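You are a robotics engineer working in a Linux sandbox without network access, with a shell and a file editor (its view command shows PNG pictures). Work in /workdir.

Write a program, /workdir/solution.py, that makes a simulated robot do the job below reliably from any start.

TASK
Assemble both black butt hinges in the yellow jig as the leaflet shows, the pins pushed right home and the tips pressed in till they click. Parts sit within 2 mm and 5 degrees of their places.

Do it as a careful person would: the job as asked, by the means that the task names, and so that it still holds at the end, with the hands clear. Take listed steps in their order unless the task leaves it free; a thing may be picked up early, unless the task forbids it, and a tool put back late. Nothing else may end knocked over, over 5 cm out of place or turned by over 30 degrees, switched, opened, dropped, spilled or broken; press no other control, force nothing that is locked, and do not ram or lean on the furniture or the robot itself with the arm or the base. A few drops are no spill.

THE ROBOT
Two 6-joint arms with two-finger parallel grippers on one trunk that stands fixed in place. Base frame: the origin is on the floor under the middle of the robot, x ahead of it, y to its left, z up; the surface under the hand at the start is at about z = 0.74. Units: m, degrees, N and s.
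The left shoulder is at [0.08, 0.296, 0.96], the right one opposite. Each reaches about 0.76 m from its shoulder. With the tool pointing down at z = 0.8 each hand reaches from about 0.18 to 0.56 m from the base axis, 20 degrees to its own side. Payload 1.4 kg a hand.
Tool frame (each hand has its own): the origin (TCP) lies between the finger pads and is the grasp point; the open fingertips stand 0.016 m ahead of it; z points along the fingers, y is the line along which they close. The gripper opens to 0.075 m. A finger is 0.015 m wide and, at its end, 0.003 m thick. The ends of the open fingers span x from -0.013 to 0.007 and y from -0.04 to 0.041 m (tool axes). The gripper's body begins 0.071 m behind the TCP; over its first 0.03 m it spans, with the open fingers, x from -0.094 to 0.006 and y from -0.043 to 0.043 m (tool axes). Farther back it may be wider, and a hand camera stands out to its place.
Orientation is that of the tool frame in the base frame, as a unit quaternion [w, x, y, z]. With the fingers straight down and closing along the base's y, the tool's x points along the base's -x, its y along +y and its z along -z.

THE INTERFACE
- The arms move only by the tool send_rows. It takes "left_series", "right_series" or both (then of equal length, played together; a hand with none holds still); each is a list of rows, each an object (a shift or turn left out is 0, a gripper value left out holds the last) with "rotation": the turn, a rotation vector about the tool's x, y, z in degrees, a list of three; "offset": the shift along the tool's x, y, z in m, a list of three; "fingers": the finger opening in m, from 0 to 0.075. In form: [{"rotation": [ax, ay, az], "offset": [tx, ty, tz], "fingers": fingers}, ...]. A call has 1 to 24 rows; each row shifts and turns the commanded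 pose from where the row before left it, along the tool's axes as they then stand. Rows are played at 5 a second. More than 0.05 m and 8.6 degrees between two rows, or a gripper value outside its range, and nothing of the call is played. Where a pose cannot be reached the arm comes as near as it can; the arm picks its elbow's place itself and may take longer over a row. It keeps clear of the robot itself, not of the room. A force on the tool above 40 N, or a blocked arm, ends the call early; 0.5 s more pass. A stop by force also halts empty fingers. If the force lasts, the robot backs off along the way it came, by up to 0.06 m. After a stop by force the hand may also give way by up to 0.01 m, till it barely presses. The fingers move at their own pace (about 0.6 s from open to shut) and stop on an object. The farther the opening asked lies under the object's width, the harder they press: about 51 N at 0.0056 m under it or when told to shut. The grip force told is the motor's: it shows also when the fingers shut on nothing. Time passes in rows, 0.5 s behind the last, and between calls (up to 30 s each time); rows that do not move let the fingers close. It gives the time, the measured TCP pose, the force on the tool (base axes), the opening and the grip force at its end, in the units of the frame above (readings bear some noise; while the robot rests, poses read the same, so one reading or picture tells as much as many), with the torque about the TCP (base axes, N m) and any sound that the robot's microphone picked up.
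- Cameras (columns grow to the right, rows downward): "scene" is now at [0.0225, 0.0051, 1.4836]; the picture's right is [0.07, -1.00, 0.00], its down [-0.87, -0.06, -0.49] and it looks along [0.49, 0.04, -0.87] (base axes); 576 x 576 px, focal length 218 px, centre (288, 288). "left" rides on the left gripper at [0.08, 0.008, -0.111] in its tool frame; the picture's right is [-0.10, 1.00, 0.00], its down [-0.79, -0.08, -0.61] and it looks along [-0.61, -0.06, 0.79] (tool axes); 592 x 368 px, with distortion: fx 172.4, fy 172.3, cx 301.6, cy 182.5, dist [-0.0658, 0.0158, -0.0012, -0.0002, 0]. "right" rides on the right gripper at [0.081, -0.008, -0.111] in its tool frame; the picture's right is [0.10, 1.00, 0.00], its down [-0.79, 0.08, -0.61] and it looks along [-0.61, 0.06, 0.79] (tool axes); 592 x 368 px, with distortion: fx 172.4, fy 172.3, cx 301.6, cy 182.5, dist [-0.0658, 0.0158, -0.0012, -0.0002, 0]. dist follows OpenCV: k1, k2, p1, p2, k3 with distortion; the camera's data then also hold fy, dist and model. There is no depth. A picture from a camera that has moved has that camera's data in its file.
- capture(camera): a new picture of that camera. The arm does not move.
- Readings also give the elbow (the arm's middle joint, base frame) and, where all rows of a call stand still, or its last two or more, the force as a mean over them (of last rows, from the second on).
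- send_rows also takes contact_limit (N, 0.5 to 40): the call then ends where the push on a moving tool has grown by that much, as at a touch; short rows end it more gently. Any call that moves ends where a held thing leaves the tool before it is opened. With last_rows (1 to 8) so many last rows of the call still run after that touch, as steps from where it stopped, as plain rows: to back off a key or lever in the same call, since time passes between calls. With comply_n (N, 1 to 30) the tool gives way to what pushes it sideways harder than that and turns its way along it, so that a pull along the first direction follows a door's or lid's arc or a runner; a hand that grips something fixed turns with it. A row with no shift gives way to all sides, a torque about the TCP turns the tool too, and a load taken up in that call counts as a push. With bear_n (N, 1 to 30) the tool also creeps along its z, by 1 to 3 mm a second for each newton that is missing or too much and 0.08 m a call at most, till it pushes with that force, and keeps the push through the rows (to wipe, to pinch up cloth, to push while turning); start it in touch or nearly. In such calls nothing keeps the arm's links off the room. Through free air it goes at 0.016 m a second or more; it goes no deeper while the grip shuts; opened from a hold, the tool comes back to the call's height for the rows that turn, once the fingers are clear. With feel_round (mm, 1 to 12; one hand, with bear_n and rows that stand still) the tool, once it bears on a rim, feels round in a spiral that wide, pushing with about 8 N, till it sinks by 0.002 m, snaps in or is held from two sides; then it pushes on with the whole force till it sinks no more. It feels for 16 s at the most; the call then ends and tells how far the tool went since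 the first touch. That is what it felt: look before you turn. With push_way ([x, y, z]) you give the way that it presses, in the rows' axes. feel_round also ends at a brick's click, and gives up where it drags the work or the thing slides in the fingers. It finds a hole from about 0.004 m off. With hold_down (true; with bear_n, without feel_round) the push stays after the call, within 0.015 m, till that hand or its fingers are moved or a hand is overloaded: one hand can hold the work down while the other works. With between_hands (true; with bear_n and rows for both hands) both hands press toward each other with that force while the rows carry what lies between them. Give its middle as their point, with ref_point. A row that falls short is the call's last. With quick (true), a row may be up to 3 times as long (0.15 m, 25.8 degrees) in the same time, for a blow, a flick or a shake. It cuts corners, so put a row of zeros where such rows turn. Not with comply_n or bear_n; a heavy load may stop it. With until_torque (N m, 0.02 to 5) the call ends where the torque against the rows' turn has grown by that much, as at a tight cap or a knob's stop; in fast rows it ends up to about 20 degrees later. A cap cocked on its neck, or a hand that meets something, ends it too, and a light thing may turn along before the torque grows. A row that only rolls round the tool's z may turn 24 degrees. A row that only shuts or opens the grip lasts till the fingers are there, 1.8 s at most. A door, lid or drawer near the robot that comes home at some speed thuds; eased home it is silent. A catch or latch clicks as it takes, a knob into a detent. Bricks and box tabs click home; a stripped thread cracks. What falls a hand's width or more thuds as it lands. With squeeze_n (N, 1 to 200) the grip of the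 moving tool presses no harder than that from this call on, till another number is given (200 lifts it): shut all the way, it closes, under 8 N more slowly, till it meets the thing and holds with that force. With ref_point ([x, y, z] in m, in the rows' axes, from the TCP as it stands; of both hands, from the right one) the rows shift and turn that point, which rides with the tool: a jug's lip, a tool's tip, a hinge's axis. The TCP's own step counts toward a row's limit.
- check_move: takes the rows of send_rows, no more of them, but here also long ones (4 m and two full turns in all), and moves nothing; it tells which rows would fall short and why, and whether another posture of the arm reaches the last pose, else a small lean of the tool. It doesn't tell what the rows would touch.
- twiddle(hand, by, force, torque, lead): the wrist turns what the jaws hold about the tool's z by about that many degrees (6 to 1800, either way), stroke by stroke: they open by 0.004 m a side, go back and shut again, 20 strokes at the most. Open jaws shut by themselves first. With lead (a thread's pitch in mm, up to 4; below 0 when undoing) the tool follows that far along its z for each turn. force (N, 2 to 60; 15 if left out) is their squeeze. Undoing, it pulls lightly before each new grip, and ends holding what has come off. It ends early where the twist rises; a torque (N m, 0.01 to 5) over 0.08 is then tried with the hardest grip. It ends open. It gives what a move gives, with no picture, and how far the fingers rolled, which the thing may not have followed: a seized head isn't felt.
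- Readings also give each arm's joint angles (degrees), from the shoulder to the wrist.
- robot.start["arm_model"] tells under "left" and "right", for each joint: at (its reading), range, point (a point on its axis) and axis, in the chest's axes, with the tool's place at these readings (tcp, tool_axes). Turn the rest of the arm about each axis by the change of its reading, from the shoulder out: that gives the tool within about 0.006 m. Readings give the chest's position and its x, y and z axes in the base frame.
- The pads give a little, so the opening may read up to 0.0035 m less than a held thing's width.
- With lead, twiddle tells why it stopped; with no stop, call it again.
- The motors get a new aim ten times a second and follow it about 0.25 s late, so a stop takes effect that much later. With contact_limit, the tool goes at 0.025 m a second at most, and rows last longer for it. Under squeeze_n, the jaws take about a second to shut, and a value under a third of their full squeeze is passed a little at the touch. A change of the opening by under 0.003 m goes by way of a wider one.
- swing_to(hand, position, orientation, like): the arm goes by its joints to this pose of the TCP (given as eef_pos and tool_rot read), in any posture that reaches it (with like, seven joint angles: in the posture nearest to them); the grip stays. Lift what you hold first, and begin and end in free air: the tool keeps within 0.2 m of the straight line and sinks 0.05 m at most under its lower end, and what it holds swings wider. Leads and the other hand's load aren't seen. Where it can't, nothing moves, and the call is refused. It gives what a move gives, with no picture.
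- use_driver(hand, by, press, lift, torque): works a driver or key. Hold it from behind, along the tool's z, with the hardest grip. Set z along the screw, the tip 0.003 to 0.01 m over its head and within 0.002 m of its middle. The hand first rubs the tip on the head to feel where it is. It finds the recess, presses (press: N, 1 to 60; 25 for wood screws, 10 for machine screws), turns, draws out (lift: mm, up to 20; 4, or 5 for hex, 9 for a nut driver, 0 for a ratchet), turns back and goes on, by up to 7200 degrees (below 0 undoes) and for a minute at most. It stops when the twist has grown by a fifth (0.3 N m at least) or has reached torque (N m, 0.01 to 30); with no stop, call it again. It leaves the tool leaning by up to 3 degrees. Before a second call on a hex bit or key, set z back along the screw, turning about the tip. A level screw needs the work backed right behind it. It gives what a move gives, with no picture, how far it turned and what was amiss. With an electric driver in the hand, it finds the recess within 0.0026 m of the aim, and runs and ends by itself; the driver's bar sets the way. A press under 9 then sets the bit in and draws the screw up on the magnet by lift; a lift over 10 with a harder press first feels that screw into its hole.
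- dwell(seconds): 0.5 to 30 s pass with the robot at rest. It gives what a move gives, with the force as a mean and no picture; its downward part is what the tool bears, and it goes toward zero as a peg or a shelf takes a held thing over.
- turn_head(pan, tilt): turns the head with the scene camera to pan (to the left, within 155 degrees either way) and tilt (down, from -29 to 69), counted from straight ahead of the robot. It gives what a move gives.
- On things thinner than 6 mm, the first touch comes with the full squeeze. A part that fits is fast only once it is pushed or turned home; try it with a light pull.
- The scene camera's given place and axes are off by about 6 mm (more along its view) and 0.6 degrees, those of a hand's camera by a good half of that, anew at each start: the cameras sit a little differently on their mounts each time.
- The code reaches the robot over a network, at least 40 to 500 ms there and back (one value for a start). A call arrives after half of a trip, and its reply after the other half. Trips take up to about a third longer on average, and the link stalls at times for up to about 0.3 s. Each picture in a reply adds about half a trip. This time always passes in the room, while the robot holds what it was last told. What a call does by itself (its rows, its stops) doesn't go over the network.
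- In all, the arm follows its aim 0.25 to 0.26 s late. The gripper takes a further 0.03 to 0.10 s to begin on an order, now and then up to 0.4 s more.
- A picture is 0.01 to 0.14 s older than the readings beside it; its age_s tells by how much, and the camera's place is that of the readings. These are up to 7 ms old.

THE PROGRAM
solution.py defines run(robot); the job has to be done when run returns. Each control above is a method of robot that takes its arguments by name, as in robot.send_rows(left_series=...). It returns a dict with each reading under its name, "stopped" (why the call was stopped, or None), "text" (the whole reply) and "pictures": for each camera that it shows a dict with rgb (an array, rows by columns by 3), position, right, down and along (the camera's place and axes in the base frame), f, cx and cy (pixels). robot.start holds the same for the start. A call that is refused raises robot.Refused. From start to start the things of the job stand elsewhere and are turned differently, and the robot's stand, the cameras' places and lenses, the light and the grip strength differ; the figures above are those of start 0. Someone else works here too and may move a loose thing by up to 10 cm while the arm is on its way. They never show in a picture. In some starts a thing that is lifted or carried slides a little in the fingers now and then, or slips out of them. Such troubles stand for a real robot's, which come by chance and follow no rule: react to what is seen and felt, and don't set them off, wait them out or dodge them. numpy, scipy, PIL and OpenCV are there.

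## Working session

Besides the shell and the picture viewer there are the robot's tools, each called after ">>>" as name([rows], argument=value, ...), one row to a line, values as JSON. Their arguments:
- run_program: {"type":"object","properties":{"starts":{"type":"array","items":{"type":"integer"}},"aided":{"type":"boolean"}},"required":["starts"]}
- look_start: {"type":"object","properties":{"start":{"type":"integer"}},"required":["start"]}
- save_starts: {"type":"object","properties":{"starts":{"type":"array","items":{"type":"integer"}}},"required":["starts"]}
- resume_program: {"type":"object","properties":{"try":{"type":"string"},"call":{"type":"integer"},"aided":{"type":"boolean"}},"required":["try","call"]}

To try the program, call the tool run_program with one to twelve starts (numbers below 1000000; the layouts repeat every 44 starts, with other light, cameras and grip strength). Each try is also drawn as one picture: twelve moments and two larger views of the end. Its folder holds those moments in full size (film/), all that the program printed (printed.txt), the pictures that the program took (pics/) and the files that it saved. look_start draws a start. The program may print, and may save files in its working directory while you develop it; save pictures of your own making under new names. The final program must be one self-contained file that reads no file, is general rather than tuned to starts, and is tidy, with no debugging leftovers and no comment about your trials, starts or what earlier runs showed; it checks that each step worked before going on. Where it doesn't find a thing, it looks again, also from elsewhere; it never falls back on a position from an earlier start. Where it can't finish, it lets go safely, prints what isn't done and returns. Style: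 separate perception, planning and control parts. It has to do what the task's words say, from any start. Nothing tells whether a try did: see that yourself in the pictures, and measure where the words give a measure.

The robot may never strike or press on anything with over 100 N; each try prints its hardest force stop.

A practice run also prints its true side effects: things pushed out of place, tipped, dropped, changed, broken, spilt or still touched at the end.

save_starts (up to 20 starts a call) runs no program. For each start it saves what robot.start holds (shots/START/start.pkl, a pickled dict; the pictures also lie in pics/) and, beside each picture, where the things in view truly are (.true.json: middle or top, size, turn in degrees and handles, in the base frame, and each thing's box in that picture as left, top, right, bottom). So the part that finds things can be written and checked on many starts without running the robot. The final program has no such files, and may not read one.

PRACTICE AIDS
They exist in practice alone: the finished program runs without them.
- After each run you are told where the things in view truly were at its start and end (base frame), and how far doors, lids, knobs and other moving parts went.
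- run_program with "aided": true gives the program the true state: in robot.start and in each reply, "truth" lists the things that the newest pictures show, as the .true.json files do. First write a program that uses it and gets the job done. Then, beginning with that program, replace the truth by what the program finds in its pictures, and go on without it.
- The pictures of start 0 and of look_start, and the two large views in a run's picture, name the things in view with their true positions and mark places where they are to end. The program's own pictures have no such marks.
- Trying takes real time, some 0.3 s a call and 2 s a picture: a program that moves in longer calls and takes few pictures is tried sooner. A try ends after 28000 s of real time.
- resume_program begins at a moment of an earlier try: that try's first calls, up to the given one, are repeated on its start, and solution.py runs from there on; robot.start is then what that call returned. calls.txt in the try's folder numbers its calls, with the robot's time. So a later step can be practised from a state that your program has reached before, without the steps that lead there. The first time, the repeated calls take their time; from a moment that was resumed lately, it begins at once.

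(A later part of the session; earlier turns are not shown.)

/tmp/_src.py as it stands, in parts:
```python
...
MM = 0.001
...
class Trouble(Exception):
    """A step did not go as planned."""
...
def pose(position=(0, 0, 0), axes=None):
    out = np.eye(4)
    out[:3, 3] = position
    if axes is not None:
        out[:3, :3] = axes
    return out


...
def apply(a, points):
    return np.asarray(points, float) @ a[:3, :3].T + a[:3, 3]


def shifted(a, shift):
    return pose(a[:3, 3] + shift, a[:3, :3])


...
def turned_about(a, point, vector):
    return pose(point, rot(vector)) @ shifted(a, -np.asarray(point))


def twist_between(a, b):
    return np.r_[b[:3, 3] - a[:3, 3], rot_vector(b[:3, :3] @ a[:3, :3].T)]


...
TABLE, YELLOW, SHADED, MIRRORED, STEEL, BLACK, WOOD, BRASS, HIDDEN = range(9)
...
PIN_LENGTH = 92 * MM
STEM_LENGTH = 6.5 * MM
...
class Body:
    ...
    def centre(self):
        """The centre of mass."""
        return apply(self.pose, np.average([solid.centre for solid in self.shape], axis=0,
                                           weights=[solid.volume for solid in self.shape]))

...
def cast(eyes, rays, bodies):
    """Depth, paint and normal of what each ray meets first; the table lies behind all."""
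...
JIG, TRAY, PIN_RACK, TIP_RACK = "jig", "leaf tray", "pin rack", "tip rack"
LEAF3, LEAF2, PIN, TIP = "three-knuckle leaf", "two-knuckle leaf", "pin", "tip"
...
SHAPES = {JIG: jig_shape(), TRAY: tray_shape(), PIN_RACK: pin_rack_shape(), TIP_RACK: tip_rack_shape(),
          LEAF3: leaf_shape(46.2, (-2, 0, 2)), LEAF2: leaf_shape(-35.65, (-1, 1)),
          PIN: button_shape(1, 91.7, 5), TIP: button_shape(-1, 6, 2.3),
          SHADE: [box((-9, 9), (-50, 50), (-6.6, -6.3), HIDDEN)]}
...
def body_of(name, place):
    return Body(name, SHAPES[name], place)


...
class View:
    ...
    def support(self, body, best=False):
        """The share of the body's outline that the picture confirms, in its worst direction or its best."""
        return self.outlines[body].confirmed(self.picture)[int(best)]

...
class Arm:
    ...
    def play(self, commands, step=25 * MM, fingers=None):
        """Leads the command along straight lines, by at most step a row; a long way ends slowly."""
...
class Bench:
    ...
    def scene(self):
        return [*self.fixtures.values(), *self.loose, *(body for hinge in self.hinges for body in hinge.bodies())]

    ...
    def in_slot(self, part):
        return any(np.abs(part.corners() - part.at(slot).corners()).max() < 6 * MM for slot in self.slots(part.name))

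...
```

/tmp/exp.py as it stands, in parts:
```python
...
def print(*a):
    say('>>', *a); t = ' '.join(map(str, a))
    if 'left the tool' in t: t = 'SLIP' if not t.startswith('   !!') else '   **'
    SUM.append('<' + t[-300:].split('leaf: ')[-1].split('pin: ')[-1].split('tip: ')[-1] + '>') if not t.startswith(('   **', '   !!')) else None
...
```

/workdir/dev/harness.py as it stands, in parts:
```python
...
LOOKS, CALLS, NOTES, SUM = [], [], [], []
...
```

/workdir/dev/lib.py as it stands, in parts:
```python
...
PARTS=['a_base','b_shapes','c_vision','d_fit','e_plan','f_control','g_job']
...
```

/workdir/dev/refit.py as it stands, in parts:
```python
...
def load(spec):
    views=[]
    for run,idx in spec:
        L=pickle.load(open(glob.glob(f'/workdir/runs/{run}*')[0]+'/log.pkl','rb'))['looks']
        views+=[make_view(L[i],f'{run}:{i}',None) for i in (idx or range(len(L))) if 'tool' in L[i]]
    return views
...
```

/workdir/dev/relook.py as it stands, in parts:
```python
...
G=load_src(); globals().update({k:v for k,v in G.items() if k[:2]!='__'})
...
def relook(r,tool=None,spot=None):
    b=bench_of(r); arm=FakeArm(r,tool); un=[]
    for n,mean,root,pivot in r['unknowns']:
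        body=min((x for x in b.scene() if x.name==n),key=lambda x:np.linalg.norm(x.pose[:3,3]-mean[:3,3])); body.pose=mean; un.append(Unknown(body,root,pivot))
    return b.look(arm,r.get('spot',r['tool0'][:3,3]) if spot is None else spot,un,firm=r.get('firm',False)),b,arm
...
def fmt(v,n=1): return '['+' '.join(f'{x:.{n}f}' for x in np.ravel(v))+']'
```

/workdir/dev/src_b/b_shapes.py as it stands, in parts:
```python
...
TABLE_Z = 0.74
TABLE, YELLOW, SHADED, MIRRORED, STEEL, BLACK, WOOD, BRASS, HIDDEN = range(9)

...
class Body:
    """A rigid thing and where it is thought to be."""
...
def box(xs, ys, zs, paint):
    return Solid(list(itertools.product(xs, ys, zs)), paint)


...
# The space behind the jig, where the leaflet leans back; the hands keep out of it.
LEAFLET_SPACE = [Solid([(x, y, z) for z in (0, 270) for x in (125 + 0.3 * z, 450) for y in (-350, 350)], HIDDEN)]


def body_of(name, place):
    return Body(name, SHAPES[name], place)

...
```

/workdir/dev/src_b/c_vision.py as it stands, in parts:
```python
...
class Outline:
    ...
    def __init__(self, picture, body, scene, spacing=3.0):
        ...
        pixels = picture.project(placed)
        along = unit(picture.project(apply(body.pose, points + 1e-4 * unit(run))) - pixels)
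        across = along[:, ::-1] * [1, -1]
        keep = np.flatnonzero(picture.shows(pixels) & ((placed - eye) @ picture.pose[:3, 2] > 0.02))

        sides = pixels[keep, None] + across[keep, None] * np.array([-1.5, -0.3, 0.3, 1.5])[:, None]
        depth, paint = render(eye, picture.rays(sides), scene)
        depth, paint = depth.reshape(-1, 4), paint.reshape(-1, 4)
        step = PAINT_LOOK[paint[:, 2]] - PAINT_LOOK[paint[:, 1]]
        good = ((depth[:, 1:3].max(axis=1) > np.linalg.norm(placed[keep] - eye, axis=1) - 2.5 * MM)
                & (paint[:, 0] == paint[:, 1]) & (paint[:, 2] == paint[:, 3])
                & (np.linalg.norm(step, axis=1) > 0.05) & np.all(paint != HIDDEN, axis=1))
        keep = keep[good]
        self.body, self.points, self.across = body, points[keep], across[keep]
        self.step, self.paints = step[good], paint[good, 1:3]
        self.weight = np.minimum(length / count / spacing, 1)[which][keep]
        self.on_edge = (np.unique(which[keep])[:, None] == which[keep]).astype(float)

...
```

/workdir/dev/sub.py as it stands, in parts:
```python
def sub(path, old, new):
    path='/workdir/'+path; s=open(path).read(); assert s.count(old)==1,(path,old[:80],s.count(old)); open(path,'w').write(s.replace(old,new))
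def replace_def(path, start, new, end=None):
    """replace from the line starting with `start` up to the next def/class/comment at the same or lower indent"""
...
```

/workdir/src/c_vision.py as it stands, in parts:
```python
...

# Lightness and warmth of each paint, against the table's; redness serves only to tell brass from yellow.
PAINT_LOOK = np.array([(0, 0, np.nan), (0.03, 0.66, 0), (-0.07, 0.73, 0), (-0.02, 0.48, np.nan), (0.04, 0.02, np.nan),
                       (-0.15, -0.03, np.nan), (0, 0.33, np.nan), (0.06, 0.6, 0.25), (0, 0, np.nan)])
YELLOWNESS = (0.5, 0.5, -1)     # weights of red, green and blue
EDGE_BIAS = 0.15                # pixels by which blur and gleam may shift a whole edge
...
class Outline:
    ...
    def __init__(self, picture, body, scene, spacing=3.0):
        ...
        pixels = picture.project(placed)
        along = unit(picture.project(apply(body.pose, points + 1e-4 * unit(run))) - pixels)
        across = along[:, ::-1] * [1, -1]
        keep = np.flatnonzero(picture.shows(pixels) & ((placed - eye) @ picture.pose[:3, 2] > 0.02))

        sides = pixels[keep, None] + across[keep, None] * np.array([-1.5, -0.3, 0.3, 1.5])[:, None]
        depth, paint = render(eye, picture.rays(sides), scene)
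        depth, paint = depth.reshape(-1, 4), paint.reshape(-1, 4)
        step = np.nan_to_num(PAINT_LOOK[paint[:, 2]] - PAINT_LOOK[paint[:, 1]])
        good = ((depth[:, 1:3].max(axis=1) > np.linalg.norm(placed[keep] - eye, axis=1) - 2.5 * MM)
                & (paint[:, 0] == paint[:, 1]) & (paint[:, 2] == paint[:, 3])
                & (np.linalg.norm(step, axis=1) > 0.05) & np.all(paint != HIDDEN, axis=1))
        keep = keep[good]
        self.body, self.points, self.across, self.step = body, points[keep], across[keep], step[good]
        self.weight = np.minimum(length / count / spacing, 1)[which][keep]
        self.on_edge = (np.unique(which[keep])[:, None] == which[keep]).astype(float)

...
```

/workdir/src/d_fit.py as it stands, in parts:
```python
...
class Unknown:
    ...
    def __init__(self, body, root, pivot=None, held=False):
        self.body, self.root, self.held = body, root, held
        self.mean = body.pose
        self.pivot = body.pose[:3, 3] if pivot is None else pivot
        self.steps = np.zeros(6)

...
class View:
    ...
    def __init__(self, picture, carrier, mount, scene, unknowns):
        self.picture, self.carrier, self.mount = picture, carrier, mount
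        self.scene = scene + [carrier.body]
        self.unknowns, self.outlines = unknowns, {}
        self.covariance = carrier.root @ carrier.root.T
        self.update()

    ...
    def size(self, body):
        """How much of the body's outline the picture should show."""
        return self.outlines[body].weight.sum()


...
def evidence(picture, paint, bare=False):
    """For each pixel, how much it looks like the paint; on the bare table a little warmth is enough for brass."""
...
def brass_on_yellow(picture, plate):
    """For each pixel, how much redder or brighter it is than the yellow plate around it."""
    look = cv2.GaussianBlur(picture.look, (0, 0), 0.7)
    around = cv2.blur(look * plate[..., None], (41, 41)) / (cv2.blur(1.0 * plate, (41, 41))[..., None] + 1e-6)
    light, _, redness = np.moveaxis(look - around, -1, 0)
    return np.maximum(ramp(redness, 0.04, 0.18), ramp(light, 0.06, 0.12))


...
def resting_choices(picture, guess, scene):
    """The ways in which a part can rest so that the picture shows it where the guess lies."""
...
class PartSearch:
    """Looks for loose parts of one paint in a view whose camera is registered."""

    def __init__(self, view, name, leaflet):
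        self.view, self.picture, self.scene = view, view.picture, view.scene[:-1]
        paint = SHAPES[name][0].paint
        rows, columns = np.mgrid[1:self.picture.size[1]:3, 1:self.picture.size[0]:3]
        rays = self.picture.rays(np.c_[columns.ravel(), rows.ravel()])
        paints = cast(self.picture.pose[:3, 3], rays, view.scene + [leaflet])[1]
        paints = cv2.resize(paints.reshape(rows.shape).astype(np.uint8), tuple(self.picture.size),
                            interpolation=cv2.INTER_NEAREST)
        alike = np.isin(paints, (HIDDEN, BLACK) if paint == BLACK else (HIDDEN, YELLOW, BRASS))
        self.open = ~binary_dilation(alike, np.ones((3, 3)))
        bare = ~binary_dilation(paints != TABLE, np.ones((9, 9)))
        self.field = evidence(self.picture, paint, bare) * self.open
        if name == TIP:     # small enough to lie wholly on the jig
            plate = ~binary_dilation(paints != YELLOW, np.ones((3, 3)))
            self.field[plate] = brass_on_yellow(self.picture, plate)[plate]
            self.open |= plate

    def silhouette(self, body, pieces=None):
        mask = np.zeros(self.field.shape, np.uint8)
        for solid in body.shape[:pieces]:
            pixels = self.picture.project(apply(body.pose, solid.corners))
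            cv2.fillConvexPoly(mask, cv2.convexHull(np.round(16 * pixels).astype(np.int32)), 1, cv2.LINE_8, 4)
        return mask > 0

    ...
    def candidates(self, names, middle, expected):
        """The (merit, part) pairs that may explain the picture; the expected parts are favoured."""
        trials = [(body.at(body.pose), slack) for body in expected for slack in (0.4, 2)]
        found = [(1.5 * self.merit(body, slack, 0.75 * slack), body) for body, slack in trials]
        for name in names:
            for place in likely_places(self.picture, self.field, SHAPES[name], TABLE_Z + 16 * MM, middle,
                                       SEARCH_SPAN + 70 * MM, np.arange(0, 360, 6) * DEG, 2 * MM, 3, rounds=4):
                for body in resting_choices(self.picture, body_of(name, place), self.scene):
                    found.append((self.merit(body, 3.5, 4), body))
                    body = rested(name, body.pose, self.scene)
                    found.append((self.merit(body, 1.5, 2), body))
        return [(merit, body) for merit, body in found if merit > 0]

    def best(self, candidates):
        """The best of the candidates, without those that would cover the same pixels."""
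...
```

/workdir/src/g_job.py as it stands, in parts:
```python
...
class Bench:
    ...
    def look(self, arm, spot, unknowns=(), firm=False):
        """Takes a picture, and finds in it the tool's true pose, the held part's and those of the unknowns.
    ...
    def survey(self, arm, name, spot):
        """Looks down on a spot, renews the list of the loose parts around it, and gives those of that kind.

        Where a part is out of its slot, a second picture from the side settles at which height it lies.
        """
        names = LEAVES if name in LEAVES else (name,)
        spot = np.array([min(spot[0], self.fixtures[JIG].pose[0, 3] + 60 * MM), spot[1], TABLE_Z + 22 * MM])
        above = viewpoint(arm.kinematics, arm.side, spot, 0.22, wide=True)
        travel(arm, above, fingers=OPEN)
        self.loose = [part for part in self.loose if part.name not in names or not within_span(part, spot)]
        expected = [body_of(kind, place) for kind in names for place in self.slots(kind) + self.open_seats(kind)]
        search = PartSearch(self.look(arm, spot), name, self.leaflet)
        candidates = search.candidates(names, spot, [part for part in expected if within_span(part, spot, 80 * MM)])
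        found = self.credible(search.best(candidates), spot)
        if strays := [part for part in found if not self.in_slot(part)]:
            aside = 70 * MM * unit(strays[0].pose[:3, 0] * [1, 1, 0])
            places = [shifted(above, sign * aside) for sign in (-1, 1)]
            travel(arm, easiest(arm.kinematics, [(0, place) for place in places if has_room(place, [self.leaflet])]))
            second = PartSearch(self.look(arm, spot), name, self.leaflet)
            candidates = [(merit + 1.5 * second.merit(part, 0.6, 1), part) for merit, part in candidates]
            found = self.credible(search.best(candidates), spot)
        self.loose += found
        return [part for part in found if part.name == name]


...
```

View /tmp/c.png

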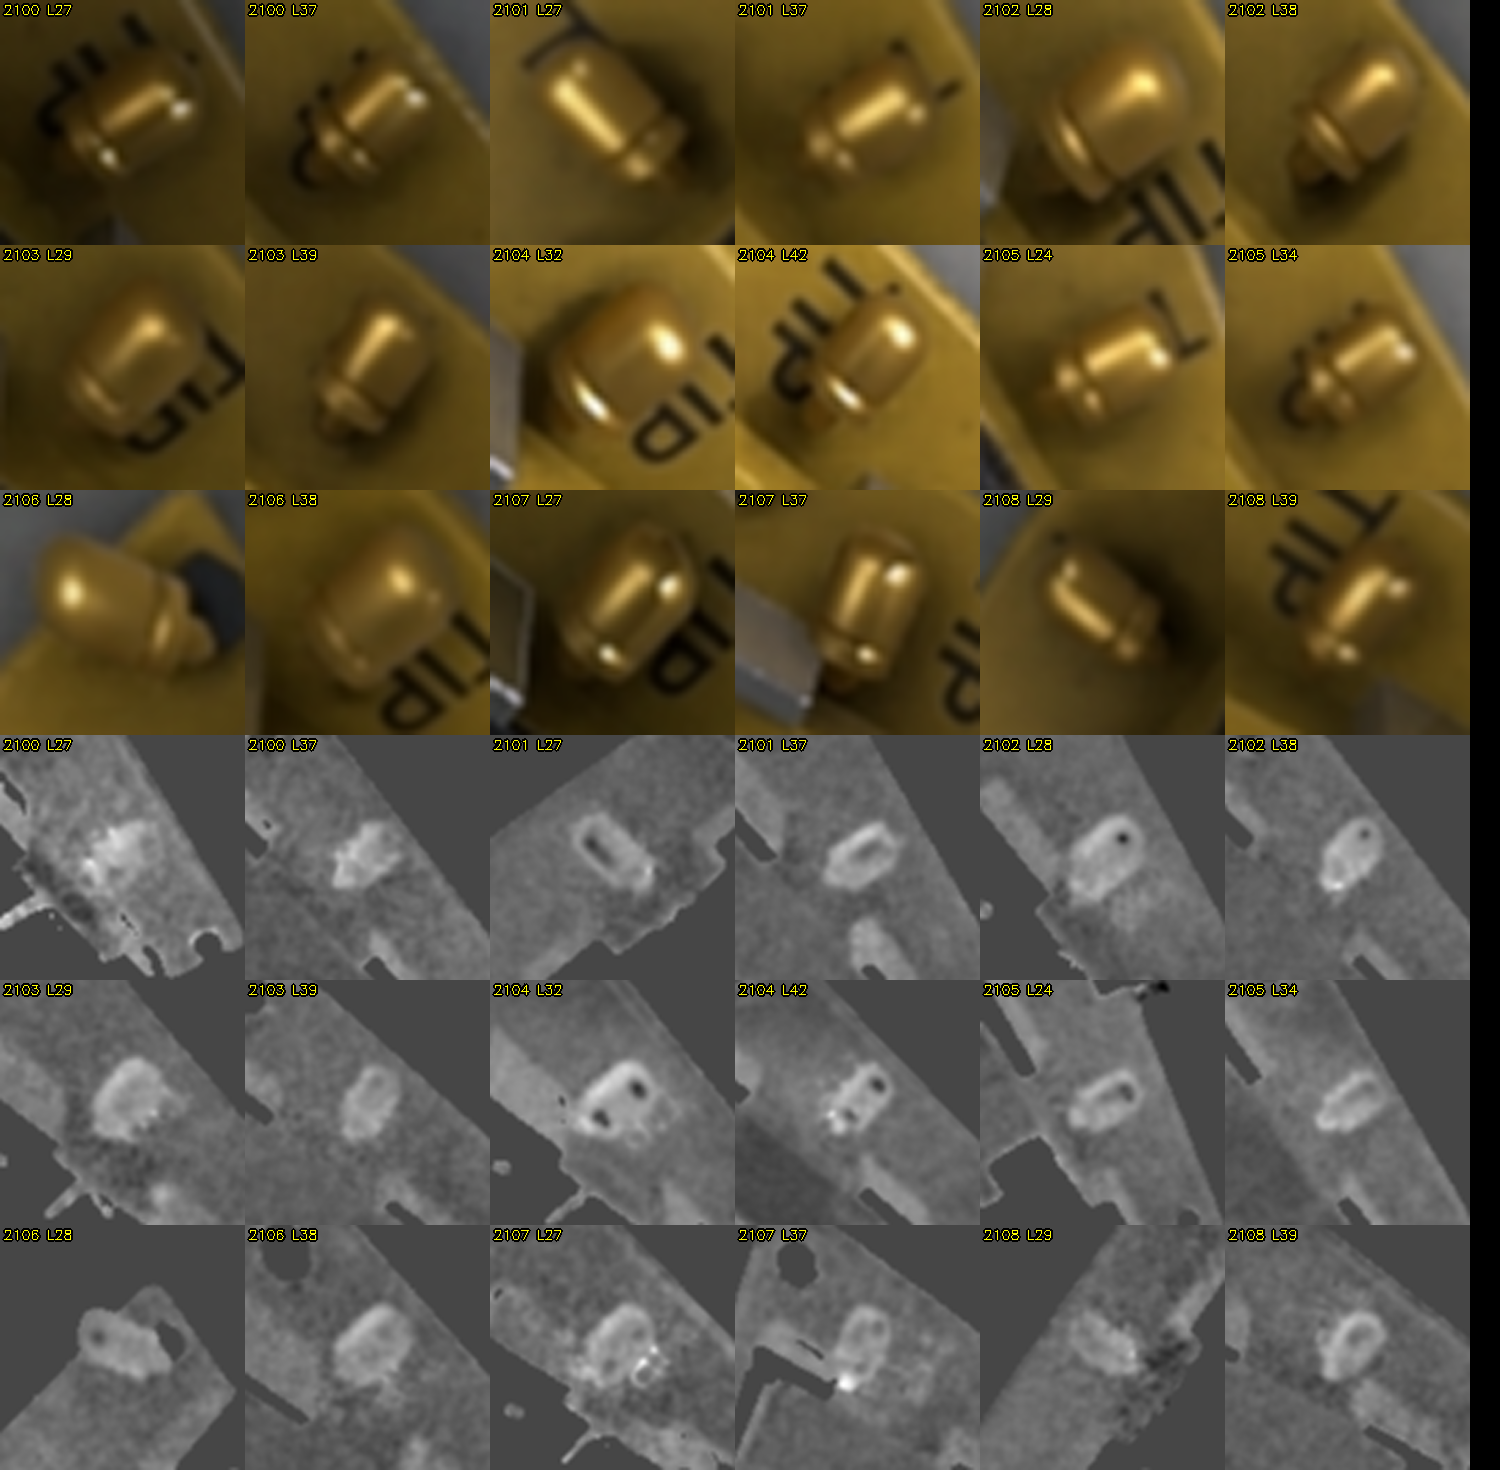

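```bash
cd /workdir; python3 - <<'E'
import sys; sys.path.insert(0,'dev')
from sub import *
replace_def('src/d_fit.py','    def __init__(self, view, name, leaflet)','''    def __init__(self, view, name, leaflet):
        self.view, self.picture, self.scene = view, view.picture, view.scene[:-1]
        paint = SHAPES[name][0].paint
        rows, columns = np.mgrid[1:self.picture.size[1]:3, 1:self.picture.size[0]:3]
        rays = self.picture.rays(np.c_[columns.ravel(), rows.ravel()])
        paints = cast(self.picture.pose[:3, 3], rays, view.scene + [leaflet])[1]
        paints = cv2.resize(paints.reshape(rows.shape).astype(np.uint8), tuple(self.picture.size),
                            interpolation=cv2.INTER_NEAREST)
        alike = np.isin(paints, (HIDDEN, BLACK) if paint == BLACK else (HIDDEN, YELLOW, BRASS))
        bare = ~binary_dilation(paints != TABLE, np.ones((9, 9)))
        self.plate = ~binary_dilation(paints != YELLOW, np.ones((3, 3))) & (name == TIP)    # only a tip fits on it
        self.open = ~binary_dilation(alike, np.ones((3, 3))) | self.plate
        self.field = self.open * np.where(self.plate, brass_on_yellow(self.picture, self.plate),
                                          evidence(self.picture, paint, bare))

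    def on_plate(self, body):
        area = self.silhouette(body)
        return self.plate[area].sum() > 0.6 * area.sum()
''')
sub('src/d_fit.py','''                for body in resting_choices(self.picture, body_of(name, place), self.scene):
''','''                guess = body_of(name, place)
                if place[1, 1] < 0 and self.on_plate(guess):    # there a tip's ends look alike, and it seldom turns round
                    guess.pose = turned_about(place, guess.centre(), np.pi * Z)
                for body in resting_choices(self.picture, guess, self.scene):
''')
E
(python3 dev/t_brass3.py tip 0 1 0 > /tmp/p0.txt 2>&1 & python3 dev/t_brass3.py tip 0 1 1 > /tmp/p1.txt 2>&1; wait); cat /tmp/p0.txt /tmp/p1.txt
cat > dev/t_brass4.py <<'E'
# false finds of a tip on the jig, in pictures without a stray tip
import sys; sys.path.insert(0,'/workdir/dev')
from relook import *
n=0; res=[]
for d in sorted(glob.glob('/workdir/runs/040_*'))[int(sys.argv[1])::2]:
    L=pickle.load(open(d+'/log.pkl','rb'))['looks']; out=[]
    for i,r in enumerate(L):
        if r['arm']!='left' or 'tool' not in r or r['held'] or r['where'] not in ('check_leaves','measure_head'): continue
        if i%2: continue
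        try: v,b,_=relook(r)
        except Trouble: continue
        S=PartSearch(v,TIP,b.leaflet); spot=b.fixtures[JIG].pose[:3,3]+[0,0.03,0.022]
        c=S.candidates((TIP,),spot,[]); n+=1
        f=[(m,p) for m,p in c if any(p is q for q in S.best(c)) and not b.in_slot(p)]
        out.append(f'L{i}:'+' '.join(f'm{m:.0f}@{fmt((p.centre()-b.fixtures[JIG].pose[:3,3])*1000,0)}' for m,p in f))
    print(d[-3:],' '.join(out),flush=True)
E
(python3 dev/t_brass4.py 0 > /tmp/p0.txt 2>&1 & python3 dev/t_brass4.py 1 > /tmp/p1.txt 2>&1; wait); cat /tmp/p0.txt /tmp/p1.txt
```

```text
2100 24 [59 71 15] OK  first1 m10/0 err[-4.2 -2.1 -0.6] yaw25 6s
2100 34 [-63 73 15] OK  first2 m22/0 err[-0.5 -2.5 -0.6] yaw1 | m3/1 err[-3.8 -0.2 -0.6] yaw175 5s
2102 25 [39 69 15] OK  first1 m22/0 err[0.5 -0.5 -0.6] yaw-1 5s
2102 35 [-64 71 15] OK  first2 m23/0 err[0.1 -0.5 -0.6] yaw3 | m7/0 err[0.4 0.1 -0.6] yaw10 4s
2104 29 [41 68 15] OK  first2 m14/0 err[0.3 0.1 -0.6] yaw-2 | FALSE m6@[-86 1 14] 5s
2104 39 [-58 71 15] OK  first4 m17/0 err[-0.6 0.2 -0.6] yaw-9 | m7/0 err[1.6 -3.0 -0.6] yaw52 | FALSE m6@[-79 4 14] | FALSE m2@[-42 4 14] 6s
2106 25 [95 82 15] OK  first1 m21/0 err[1.1 -0.9 -0.3] yaw33 6s
2106 35 [-81 73 15] OK  first1 m14/0 err[0.5 -0.8 -0.6] yaw1 4s
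2108 26 [55 71 15] OK  first1 m16/0 err[1.0 -1.1 -0.6] yaw10 6s
2108 36 [-57 67 15] OK  first2 m17/4 err[-1.0 0.8 -0.6] yaw-7 | m8/0 err[-0.1 -2.4 -0.6] yaw4 6s
2110 34 [-64 67 15] OK  first2 m23/0 err[-0.1 0.2 -0.6] yaw-2 | m15/13 err[-1.7 0.6 -0.6] yaw-90 4s
11 11
2101 24 [53 67 15] OK  first2 m19/0 err[1.7 -0.0 -0.6] yaw11 5s
2101 34 [-66 69 15] OK  first1 m20/0 err[0.6 -0.8 -0.6] yaw4 5s
2103 26 [45 69 15] OK  first2 m23/0 err[0.9 -0.2 -0.6] yaw14 5s
2103 36 [-64 72 15] OK  first2 m23/0 err[-0.7 -1.4 -0.6] yaw5 | m18/0 err[0.4 -1.0 -0.6] yaw4 5s
2105 21 [54 67 15] OK  first1 m15/0 err[0.5 -0.4 -0.6] yaw-0 4s
2105 31 [-64 72 15] OK  first2 m18/0 err[-0.2 -0.9 -0.6] yaw-2 | m2/0 err[0.0 -1.5 -0.6] yaw16 | FALSE m1@[47 168 14] 5s
2107 24 [42 66 15] OK  first2 m12/0 err[2.3 0.5 -0.6] yaw23 5s
2107 34 [-84 65 14] OK  first2 m22/0 err[0.8 -0.0 0.4] yaw9 | m14/0 err[0.7 1.2 -0.6] yaw0 6s
2109 19 [64 98 7] --  first1 m41/16 err[0.0 -0.4 -0.6] yaw179 6s
2109 29 [-62 69 15] OK  first2 m25/0 err[-0.2 -1.2 -0.6] yaw-1 | m4/0 err[1.0 0.6 -0.6] yaw176 6s
2111 27 [56 68 15] OK  first1 m20/0 err[0.6 -0.1 -0.6] yaw6 5s
2111 37 [-65 72 15] OK  first2 m26/0 err[0.1 -0.8 -0.6] yaw-1 | m8/0 err[-0.1 0.3 -0.6] yaw-0 4s
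11 12
093 L8: L40: L50: L60: L82: L84:
535 L8:m5@[1 -36 14] m7@[-7 36 14] L18:m8@[2 -30 17] m2@[2 27 16] L40:m7@[-3 35 14] m2@[-7 -24 14] L60:m7@[4 -38 14] m9@[1 30 14] m7@[-10 -6 14] L82:m3@[1 -38 14] m5@[-8 -7 14] m7@[1 33 14] L84:m6@[1 31 14] m4@[0 -38 14] m3@[-8 -10 18]
537 L42: L60: L86:m2@[-18 1 14]
539 L10: L20: L44: L62:m2@[-8 13 18] L84:m1@[-11 18 17]
541 L8:m7@[-5 -37 14] m6@[-5 30 14] L42:m7@[-4 34 14] L84:m2@[-5 32 14] m1@[-7 -36 14] L86:m5@[-5 34 14] m3@[-7 -41 14]
543 L8: L18: L48:m5@[-75 16 14] L80:m3@[-18 8 14]
534 L18:m4@[-6 -35 14] m8@[-5 35 14] L44:m3@[-2 37 14] L54:m3@[-5 28 14] m1@[-4 -44 14] L88:m6@[-18 0 14] m6@[-3 35 14]
536 L18:m6@[-5 -39 14] L40: L50:m2@[-7 -37 14] m2@[-5 33 14] m1@[-16 -1 14] L82:m6@[-16 1 15] m2@[-75 58 33]
538 L10: L20: L42: L52: L84: L86:
540 L16:m5@[-83 8 14] m4@[-54 9 14] L26:m6@[-81 8 14] m2@[-56 8 14] m3@[-25 7 14] L46:m3@[-51 7 14] L66: L88:
542 L24: L56: L74:m5@[-208 -156 6]
544 L10:m5@[-4 -36 25] m3@[47 15 14] L40:m8@[-4 24 14] L58:m3@[-8 12 14] m2@[-6 -34 14] L80:m2@[-8 22 26] m4@[-7 -33 14] L82:m2@[-8 10 14] m2@[-7 -35 14]
```

```bash
cd /workdir; python3 - <<'E'
import sys; sys.path.insert(0,'dev')
from sub import *
sub('src/b_shapes.py','TABLE, YELLOW, SHADED, MIRRORED, STEEL, BLACK, WOOD, BRASS, HIDDEN = range(9)','TABLE, YELLOW, SHADED, MIRRORED, STEEL, BLACK, WOOD, BRASS, HIDDEN, RIM = range(10)')
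sub('src/b_shapes.py','''for y in (-350, 350)], HIDDEN)]
''','''for y in (-350, 350)], HIDDEN)]

# The jig's left rim: a tip that slips just before its bore comes to lie there.
RIM_SPACE = [box((-119, 119), (51, 85), (8, 8.1), RIM)]
''')
replace_def('src/d_fit.py','    def __init__(self, view, name, leaflet)','''    def __init__(self, view, name, jig):
        self.view, self.picture, self.scene = view, view.picture, view.scene[:-1]
        paint, spaces = SHAPES[name][0].paint, Body("spaces", LEAFLET_SPACE + RIM_SPACE, jig.pose)
        rows, columns = np.mgrid[1:self.picture.size[1]:3, 1:self.picture.size[0]:3]
        rays = self.picture.rays(np.c_[columns.ravel(), rows.ravel()])
        paints = cast(self.picture.pose[:3, 3], rays, view.scene + [spaces])[1]
        paints = cv2.resize(paints.reshape(rows.shape).astype(np.uint8), tuple(self.picture.size),
                            interpolation=cv2.INTER_NEAREST)
        alike = np.isin(paints, (HIDDEN, BLACK) if paint == BLACK else (HIDDEN, YELLOW, RIM, BRASS))
        bare = ~binary_dilation(paints != TABLE, np.ones((9, 9)))
        self.rim = ~binary_dilation(paints != RIM, np.ones((3, 3))) & (name == TIP)
        self.open = ~binary_dilation(alike, np.ones((3, 3))) | self.rim
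        self.field = self.open * np.where(self.rim, brass_on_yellow(self.picture, self.rim),
                                          evidence(self.picture, paint, bare))
''')
replace_def('src/d_fit.py','    def on_plate','''    def on_rim(self, body):
        area = self.silhouette(body)
        return self.rim[area].sum() > 0.5 * area.sum()
''')
sub('src/d_fit.py','''if place[1, 1] < 0 and self.on_plate(guess):    # there a tip's ends look alike, and it seldom turns round''','''if place[1, 1] < 0 and self.on_rim(guess):      # there its ends look alike, and it seldom turns round''')
sub('src/g_job.py','search = PartSearch(self.look(arm, spot), name, self.leaflet)','search = PartSearch(self.look(arm, spot), name, self.fixtures[JIG])')
sub('src/g_job.py','second = PartSearch(self.look(arm, spot), name, self.leaflet)','second = PartSearch(self.look(arm, spot), name, self.fixtures[JIG])')
E
(python3 dev/t_brass3.py tip 0 1 0 > /tmp/p0.txt 2>&1 & python3 dev/t_brass3.py tip 0 1 1 > /tmp/p1.txt 2>&1; wait); cat /tmp/p0.txt /tmp/p1.txt
(python3 dev/t_brass4.py 0 > /tmp/p0.txt 2>&1 & python3 dev/t_brass4.py 1 > /tmp/p1.txt 2>&1; wait); cat /tmp/p0.txt /tmp/p1.txt
```

```text
2100 24 [59 71 15] OK  first1 m9/0 err[-4.2 -2.1 -0.6] yaw25 5s
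2100 34 [-63 73 15] OK  first2 m20/0 err[-0.5 -2.5 -0.6] yaw1 | m2/0 err[-4.9 -0.3 -0.6] yaw-174 5s
2102 25 [39 69 15] OK  first1 m22/0 err[0.5 -0.5 -0.6] yaw-1 6s
2102 35 [-64 71 15] OK  first2 m22/0 err[0.1 -0.5 -0.6] yaw3 | m6/0 err[0.3 0.1 -0.6] yaw7 5s
2104 29 [41 68 15] OK  first1 m12/3 err[0.3 0.1 -0.6] yaw-2 6s
2104 39 [-58 71 15] OK  first2 m15/0 err[-0.6 0.2 -0.6] yaw-9 | m6/3 err[1.6 -3.0 -0.6] yaw52 5s
2106 25 [95 82 15] OK  first1 m23/0 err[1.4 -1.0 -0.6] yaw35 5s
2106 35 [-81 73 15] OK  first1 m10/0 err[0.4 -0.8 -0.6] yaw3 4s
2108 26 [55 71 15] OK  first1 m14/0 err[1.1 -0.8 -0.6] yaw8 6s
2108 36 [-57 67 15] OK  first2 m16/0 err[-0.4 0.6 -0.6] yaw1 | m7/0 err[-0.1 -2.4 -0.6] yaw4 5s
2110 34 [-64 67 15] OK  first2 m21/0 err[-0.1 0.2 -0.6] yaw-2 | m15/13 err[-1.7 0.6 -0.6] yaw-90 4s
11 11
2101 24 [53 67 15] OK  first1 m18/0 err[1.8 -0.0 -0.6] yaw12 4s
2101 34 [-66 69 15] OK  first1 m18/0 err[0.6 -0.8 -0.6] yaw4 5s
2103 26 [45 69 15] OK  first1 m22/0 err[0.9 -0.2 -0.6] yaw14 4s
2103 36 [-64 72 15] OK  first2 m22/0 err[-0.7 -1.4 -0.6] yaw5 | m19/0 err[0.6 -0.7 -0.6] yaw9 5s
2105 21 [54 67 15] OK  first1 m12/0 err[0.5 -0.4 -0.6] yaw-0 4s
2105 31 [-64 72 15] OK  first1 m16/0 err[-0.3 -1.0 -0.6] yaw-3 | FALSE m1@[47 168 14] 6s
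2107 24 [42 66 15] OK  first1 m16/0 err[0.6 0.3 -0.6] yaw-7 4s
2107 34 [-84 65 14] OK  first2 m21/0 err[0.8 -0.0 0.4] yaw9 | m4/0 err[-0.6 -2.6 -0.6] yaw37 6s
2109 19 [64 98 7] --  first1 m41/18 err[0.0 -0.4 -0.6] yaw179 5s
2109 29 [-62 69 15] OK  first2 m22/0 err[-0.3 -1.1 -0.6] yaw-3 | m4/0 err[1.0 0.6 -0.6] yaw176 3s
2111 27 [56 68 15] OK  first1 m19/0 err[0.6 -0.1 -0.6] yaw6 3s
2111 37 [-65 72 15] OK  first2 m24/0 err[0.1 -0.8 -0.6] yaw-1 | m8/0 err[-0.1 0.3 -0.6] yaw-0 4s
11 12
093 L8: L40: L50: L60: L82: L84:
535 L8: L18: L40: L60: L82: L84:
537 L42: L60: L86:
539 L10: L20: L44: L62: L84:
541 L8: L42: L84: L86:
543 L8: L18: L48: L80:
534 L18: L44: L54: L88:
536 L18: L40: L50: L82:m2@[-75 58 33]
538 L10: L20: L42:m4@[-80 50 32] L52: L84: L86:
540 L16: L26: L46: L66: L88:
542 L24: L56: L74:m5@[-208 -156 6]
544 L10: L40: L58: L80: L82:
```

```bash
cd /workdir; cat > dev/t_regress.py <<'E'
# the same logged looks with the old and the new source: how far do the fits differ?
import sys; sys.path.insert(0,'/workdir/dev')
import lib
from lib import *
if sys.argv[1]=='old': lib.source=lambda parts=None:''.join(open(f'/workdir/dev/src_b/{p}.py').read() for p in PARTS)
from relook import *
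out={}
for d in sorted(glob.glob('/workdir/runs/040_*'))[:8]:
    L=pickle.load(open(d+'/log.pkl','rb'))['looks']
    for i,r in enumerate(L):
        if 'tool' not in r: continue
        brass=(r['held'] and r['held'][0] in (PIN,TIP)) or any(u[0] in (PIN,TIP) for u in r['unknowns']) or r['where'] in ('measure_head','push_home')
        if not brass or r['where']=='take': continue
        try: v,b,arm=relook(r)
        except Trouble: continue
        part=arm.held or (v.unknowns[0].body if v.unknowns else None)
        out[d[-3:],i]=(r['where']+str(r['firm'])[0]+(part.name if part else ''),v.carrier.body.pose,part and part.pose,part and part in v.outlines and v.support(part),arm.hold,r['held'] and r['held'][1])
pickle.dump(out,open(f'/tmp/reg_{sys.argv[1]}.pkl','wb'))
E
(python3 dev/t_regress.py old & sleep 3; python3 dev/t_regress.py new; wait); python3 - <<'E'
import sys; sys.path.insert(0,'/workdir/dev')
from relook import *
o,n=(pickle.load(open(f'/tmp/reg_{k}.pkl','rb')) for k in ('old','new'))
print(len(o),len(n)); import collections; G=collections.defaultdict(list)
for k in o:
    if k not in n: print('lost',k); continue
    a,b=o[k],n[k]; t=np.abs(twist_between(a[1],b[1])*U)
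    end=lambda p,nm: apply(p,(PIN_LENGTH if 'pin' in nm[-3:] else -STEM_LENGTH)*Y)
    p=np.abs(end(a[2],a[0])-end(b[2],a[0]))*1000 if a[2] is not None else np.zeros(3)
    G[a[0]].append(np.r_[t[:3].max(),t[3:].max(),p,a[3] or 0,b[3] or 0])
for g,v in G.items(): v=np.array(v); print(f'{g:22s}',len(v),'mean',fmt(v.mean(0),2),'max',fmt(v.max(0)[:5],2))
E
```

```text
244 244
insert_pinTpin         16 mean [0.01 0.01 0.00 0.01 0.00 0.52 0.40] max [0.05 0.02 0.02 0.05 0.02]
approachesFpin         17 mean [0.08 0.04 0.09 0.05 0.42 0.57 0.53] max [0.58 0.35 0.65 0.37 3.32]
approachesTpin         54 mean [0.02 0.01 0.01 0.02 0.01 0.53 0.45] max [0.18 0.17 0.06 0.18 0.20]
grip_anewFpin          16 mean [0.24 0.09 0.07 1.33 0.02 0.49 0.31] max [0.61 0.24 0.26 4.43 0.08]
measure_headF          72 mean [0.00 0.00 0.00 0.00 0.00 0.00 0.00] max [0.02 0.02 0.00 0.00 0.00]
approachesFtip         16 mean [0.00 0.00 0.00 0.00 0.00 0.67 0.67] max [0.01 0.00 0.00 0.01 0.00]
approachesTtip         45 mean [0.00 0.00 0.00 0.00 0.00 0.38 0.42] max [0.02 0.03 0.01 0.02 0.02]
push_homeF             8 mean [0.01 0.00 0.00 0.00 0.00 0.00 0.00] max [0.03 0.01 0.00 0.00 0.00]
```

```bash
cd /workdir; python3 - <<'E'
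import sys; sys.path.insert(0,'dev')
from sub import *
sub('src/c_vision.py','''# Lightness and warmth of each paint, against the table's; redness serves only to tell brass from yellow.
PAINT_LOOK = np.array([(0, 0, np.nan), (0.03, 0.66, 0), (-0.07, 0.73, 0), (-0.02, 0.48, np.nan), (0.04, 0.02, np.nan),
                       (-0.15, -0.03, np.nan), (0, 0.33, np.nan), (0.06, 0.6, 0.25), (0, 0, np.nan)])
''','''# Lightness and warmth of each paint, against the table's; redness serves only to tell a tip from the jig.
PAINT_LOOK = np.array([(0, 0, 0), (0.03, 0.66, 0), (-0.07, 0.73, 0), (-0.02, 0.48, 0), (0.04, 0.02, 0),
                       (-0.15, -0.03, 0), (0, 0.33, 0), (0.06, 0.6, 0.25), (0, 0, 0)])
''')
sub('src/c_vision.py','''step = np.nan_to_num(PAINT_LOOK[paint[:, 2]] - PAINT_LOOK[paint[:, 1]])
''','''step = PAINT_LOOK[paint[:, 2]] - PAINT_LOOK[paint[:, 1]]
        step[:, 2] *= np.isin(paint[:, 1:3], (YELLOW, SHADED)).any(axis=1) & (body.name == TIP)
''')
E
python3 dev/t_regress.py new; cat > /tmp/cmp.py <<'E'
import sys; sys.path.insert(0,'/workdir/dev')
from relook import *
o,n=(pickle.load(open(f'/tmp/reg_{k}.pkl','rb')) for k in ('old','new'))
print(len(o),len(n)); import collections; G=collections.defaultdict(list)
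for k in o:
    if k not in n: print('lost',k); continue
    a,b=o[k],n[k]; t=np.abs(twist_between(a[1],b[1])*U)
    end=lambda p,nm: apply(p,(PIN_LENGTH if 'pin' in nm[-3:] else -STEM_LENGTH)*Y)
    p=np.abs(end(a[2],a[0])-end(b[2],a[0]))*1000 if a[2] is not None else np.zeros(3)
    G[a[0]].append(np.r_[t[:3].max(),t[3:].max(),p,a[3] or 0,b[3] or 0])
for g,v in G.items(): v=np.array(v); print(f'{g:22s}',len(v),'mean',fmt(v.mean(0),2),'max',fmt(v.max(0)[:5],2))
E
python3 /tmp/cmp.py
cat > dev/rim_tail.py <<'E'

# ---- recovery experiment: in the real job, each hinge's tip (and pin) is let go once on its approach
DROPPED = {}; RNG = []
_sight = sight
def sight(bench, arm, spot, low):
    _sight(bench, arm, spot, low)
    if not RNG: RNG.append(np.random.default_rng(int(abs(arm.robot.start['right_eef_pos'][0] * 1e4))))
    key = (arm.held.name, round(spot[0], 1) > round(bench.fixtures[JIG].pose[0, 3], 1), bool(spot[0] > bench.fixtures[JIG].pose[0, 3]))[::2]
    if key[0] in DROP and key not in DROPPED and (low or RNG[0].random() < 0.6):
        DROPPED[key] = True; SUM.append('DROP' + 'hl'[int(low)])
        arm.play([shifted(arm.command, -0.004 * Z)], step=2 * MM, fingers=0.02); arm.gap = 0
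        raise Trouble('let go')
MAXT = 9
E
(echo "DROP = (TIP,)"; cat dev/full.py dev/rim_tail.py) > /tmp/exp.py; python3 dev/build.py /tmp/exp.py
```

```text
244 244
insert_pinTpin         16 mean [0.00 0.00 0.00 0.00 0.00 0.52 0.52] max [0.00 0.00 0.00 0.00 0.00]
approachesFpin         17 mean [0.00 0.00 0.00 0.00 0.00 0.57 0.57] max [0.00 0.00 0.00 0.00 0.00]
approachesTpin         54 mean [0.00 0.00 0.00 0.00 0.00 0.53 0.53] max [0.00 0.00 0.00 0.00 0.00]
grip_anewFpin          16 mean [0.00 0.00 0.00 0.00 0.00 0.49 0.49] max [0.00 0.00 0.00 0.00 0.00]
measure_headF          72 mean [0.00 0.00 0.00 0.00 0.00 0.00 0.00] max [0.01 0.00 0.00 0.00 0.00]
approachesFtip         16 mean [0.00 0.00 0.00 0.00 0.00 0.67 0.67] max [0.00 0.00 0.00 0.00 0.00]
approachesTtip         45 mean [0.00 0.00 0.00 0.00 0.00 0.38 0.43] max [0.00 0.00 0.00 0.00 0.00]
push_homeF             8 mean [0.00 0.00 0.00 0.00 0.00 0.00 0.00] max [0.00 0.00 0.00 0.00 0.00]
110174
```

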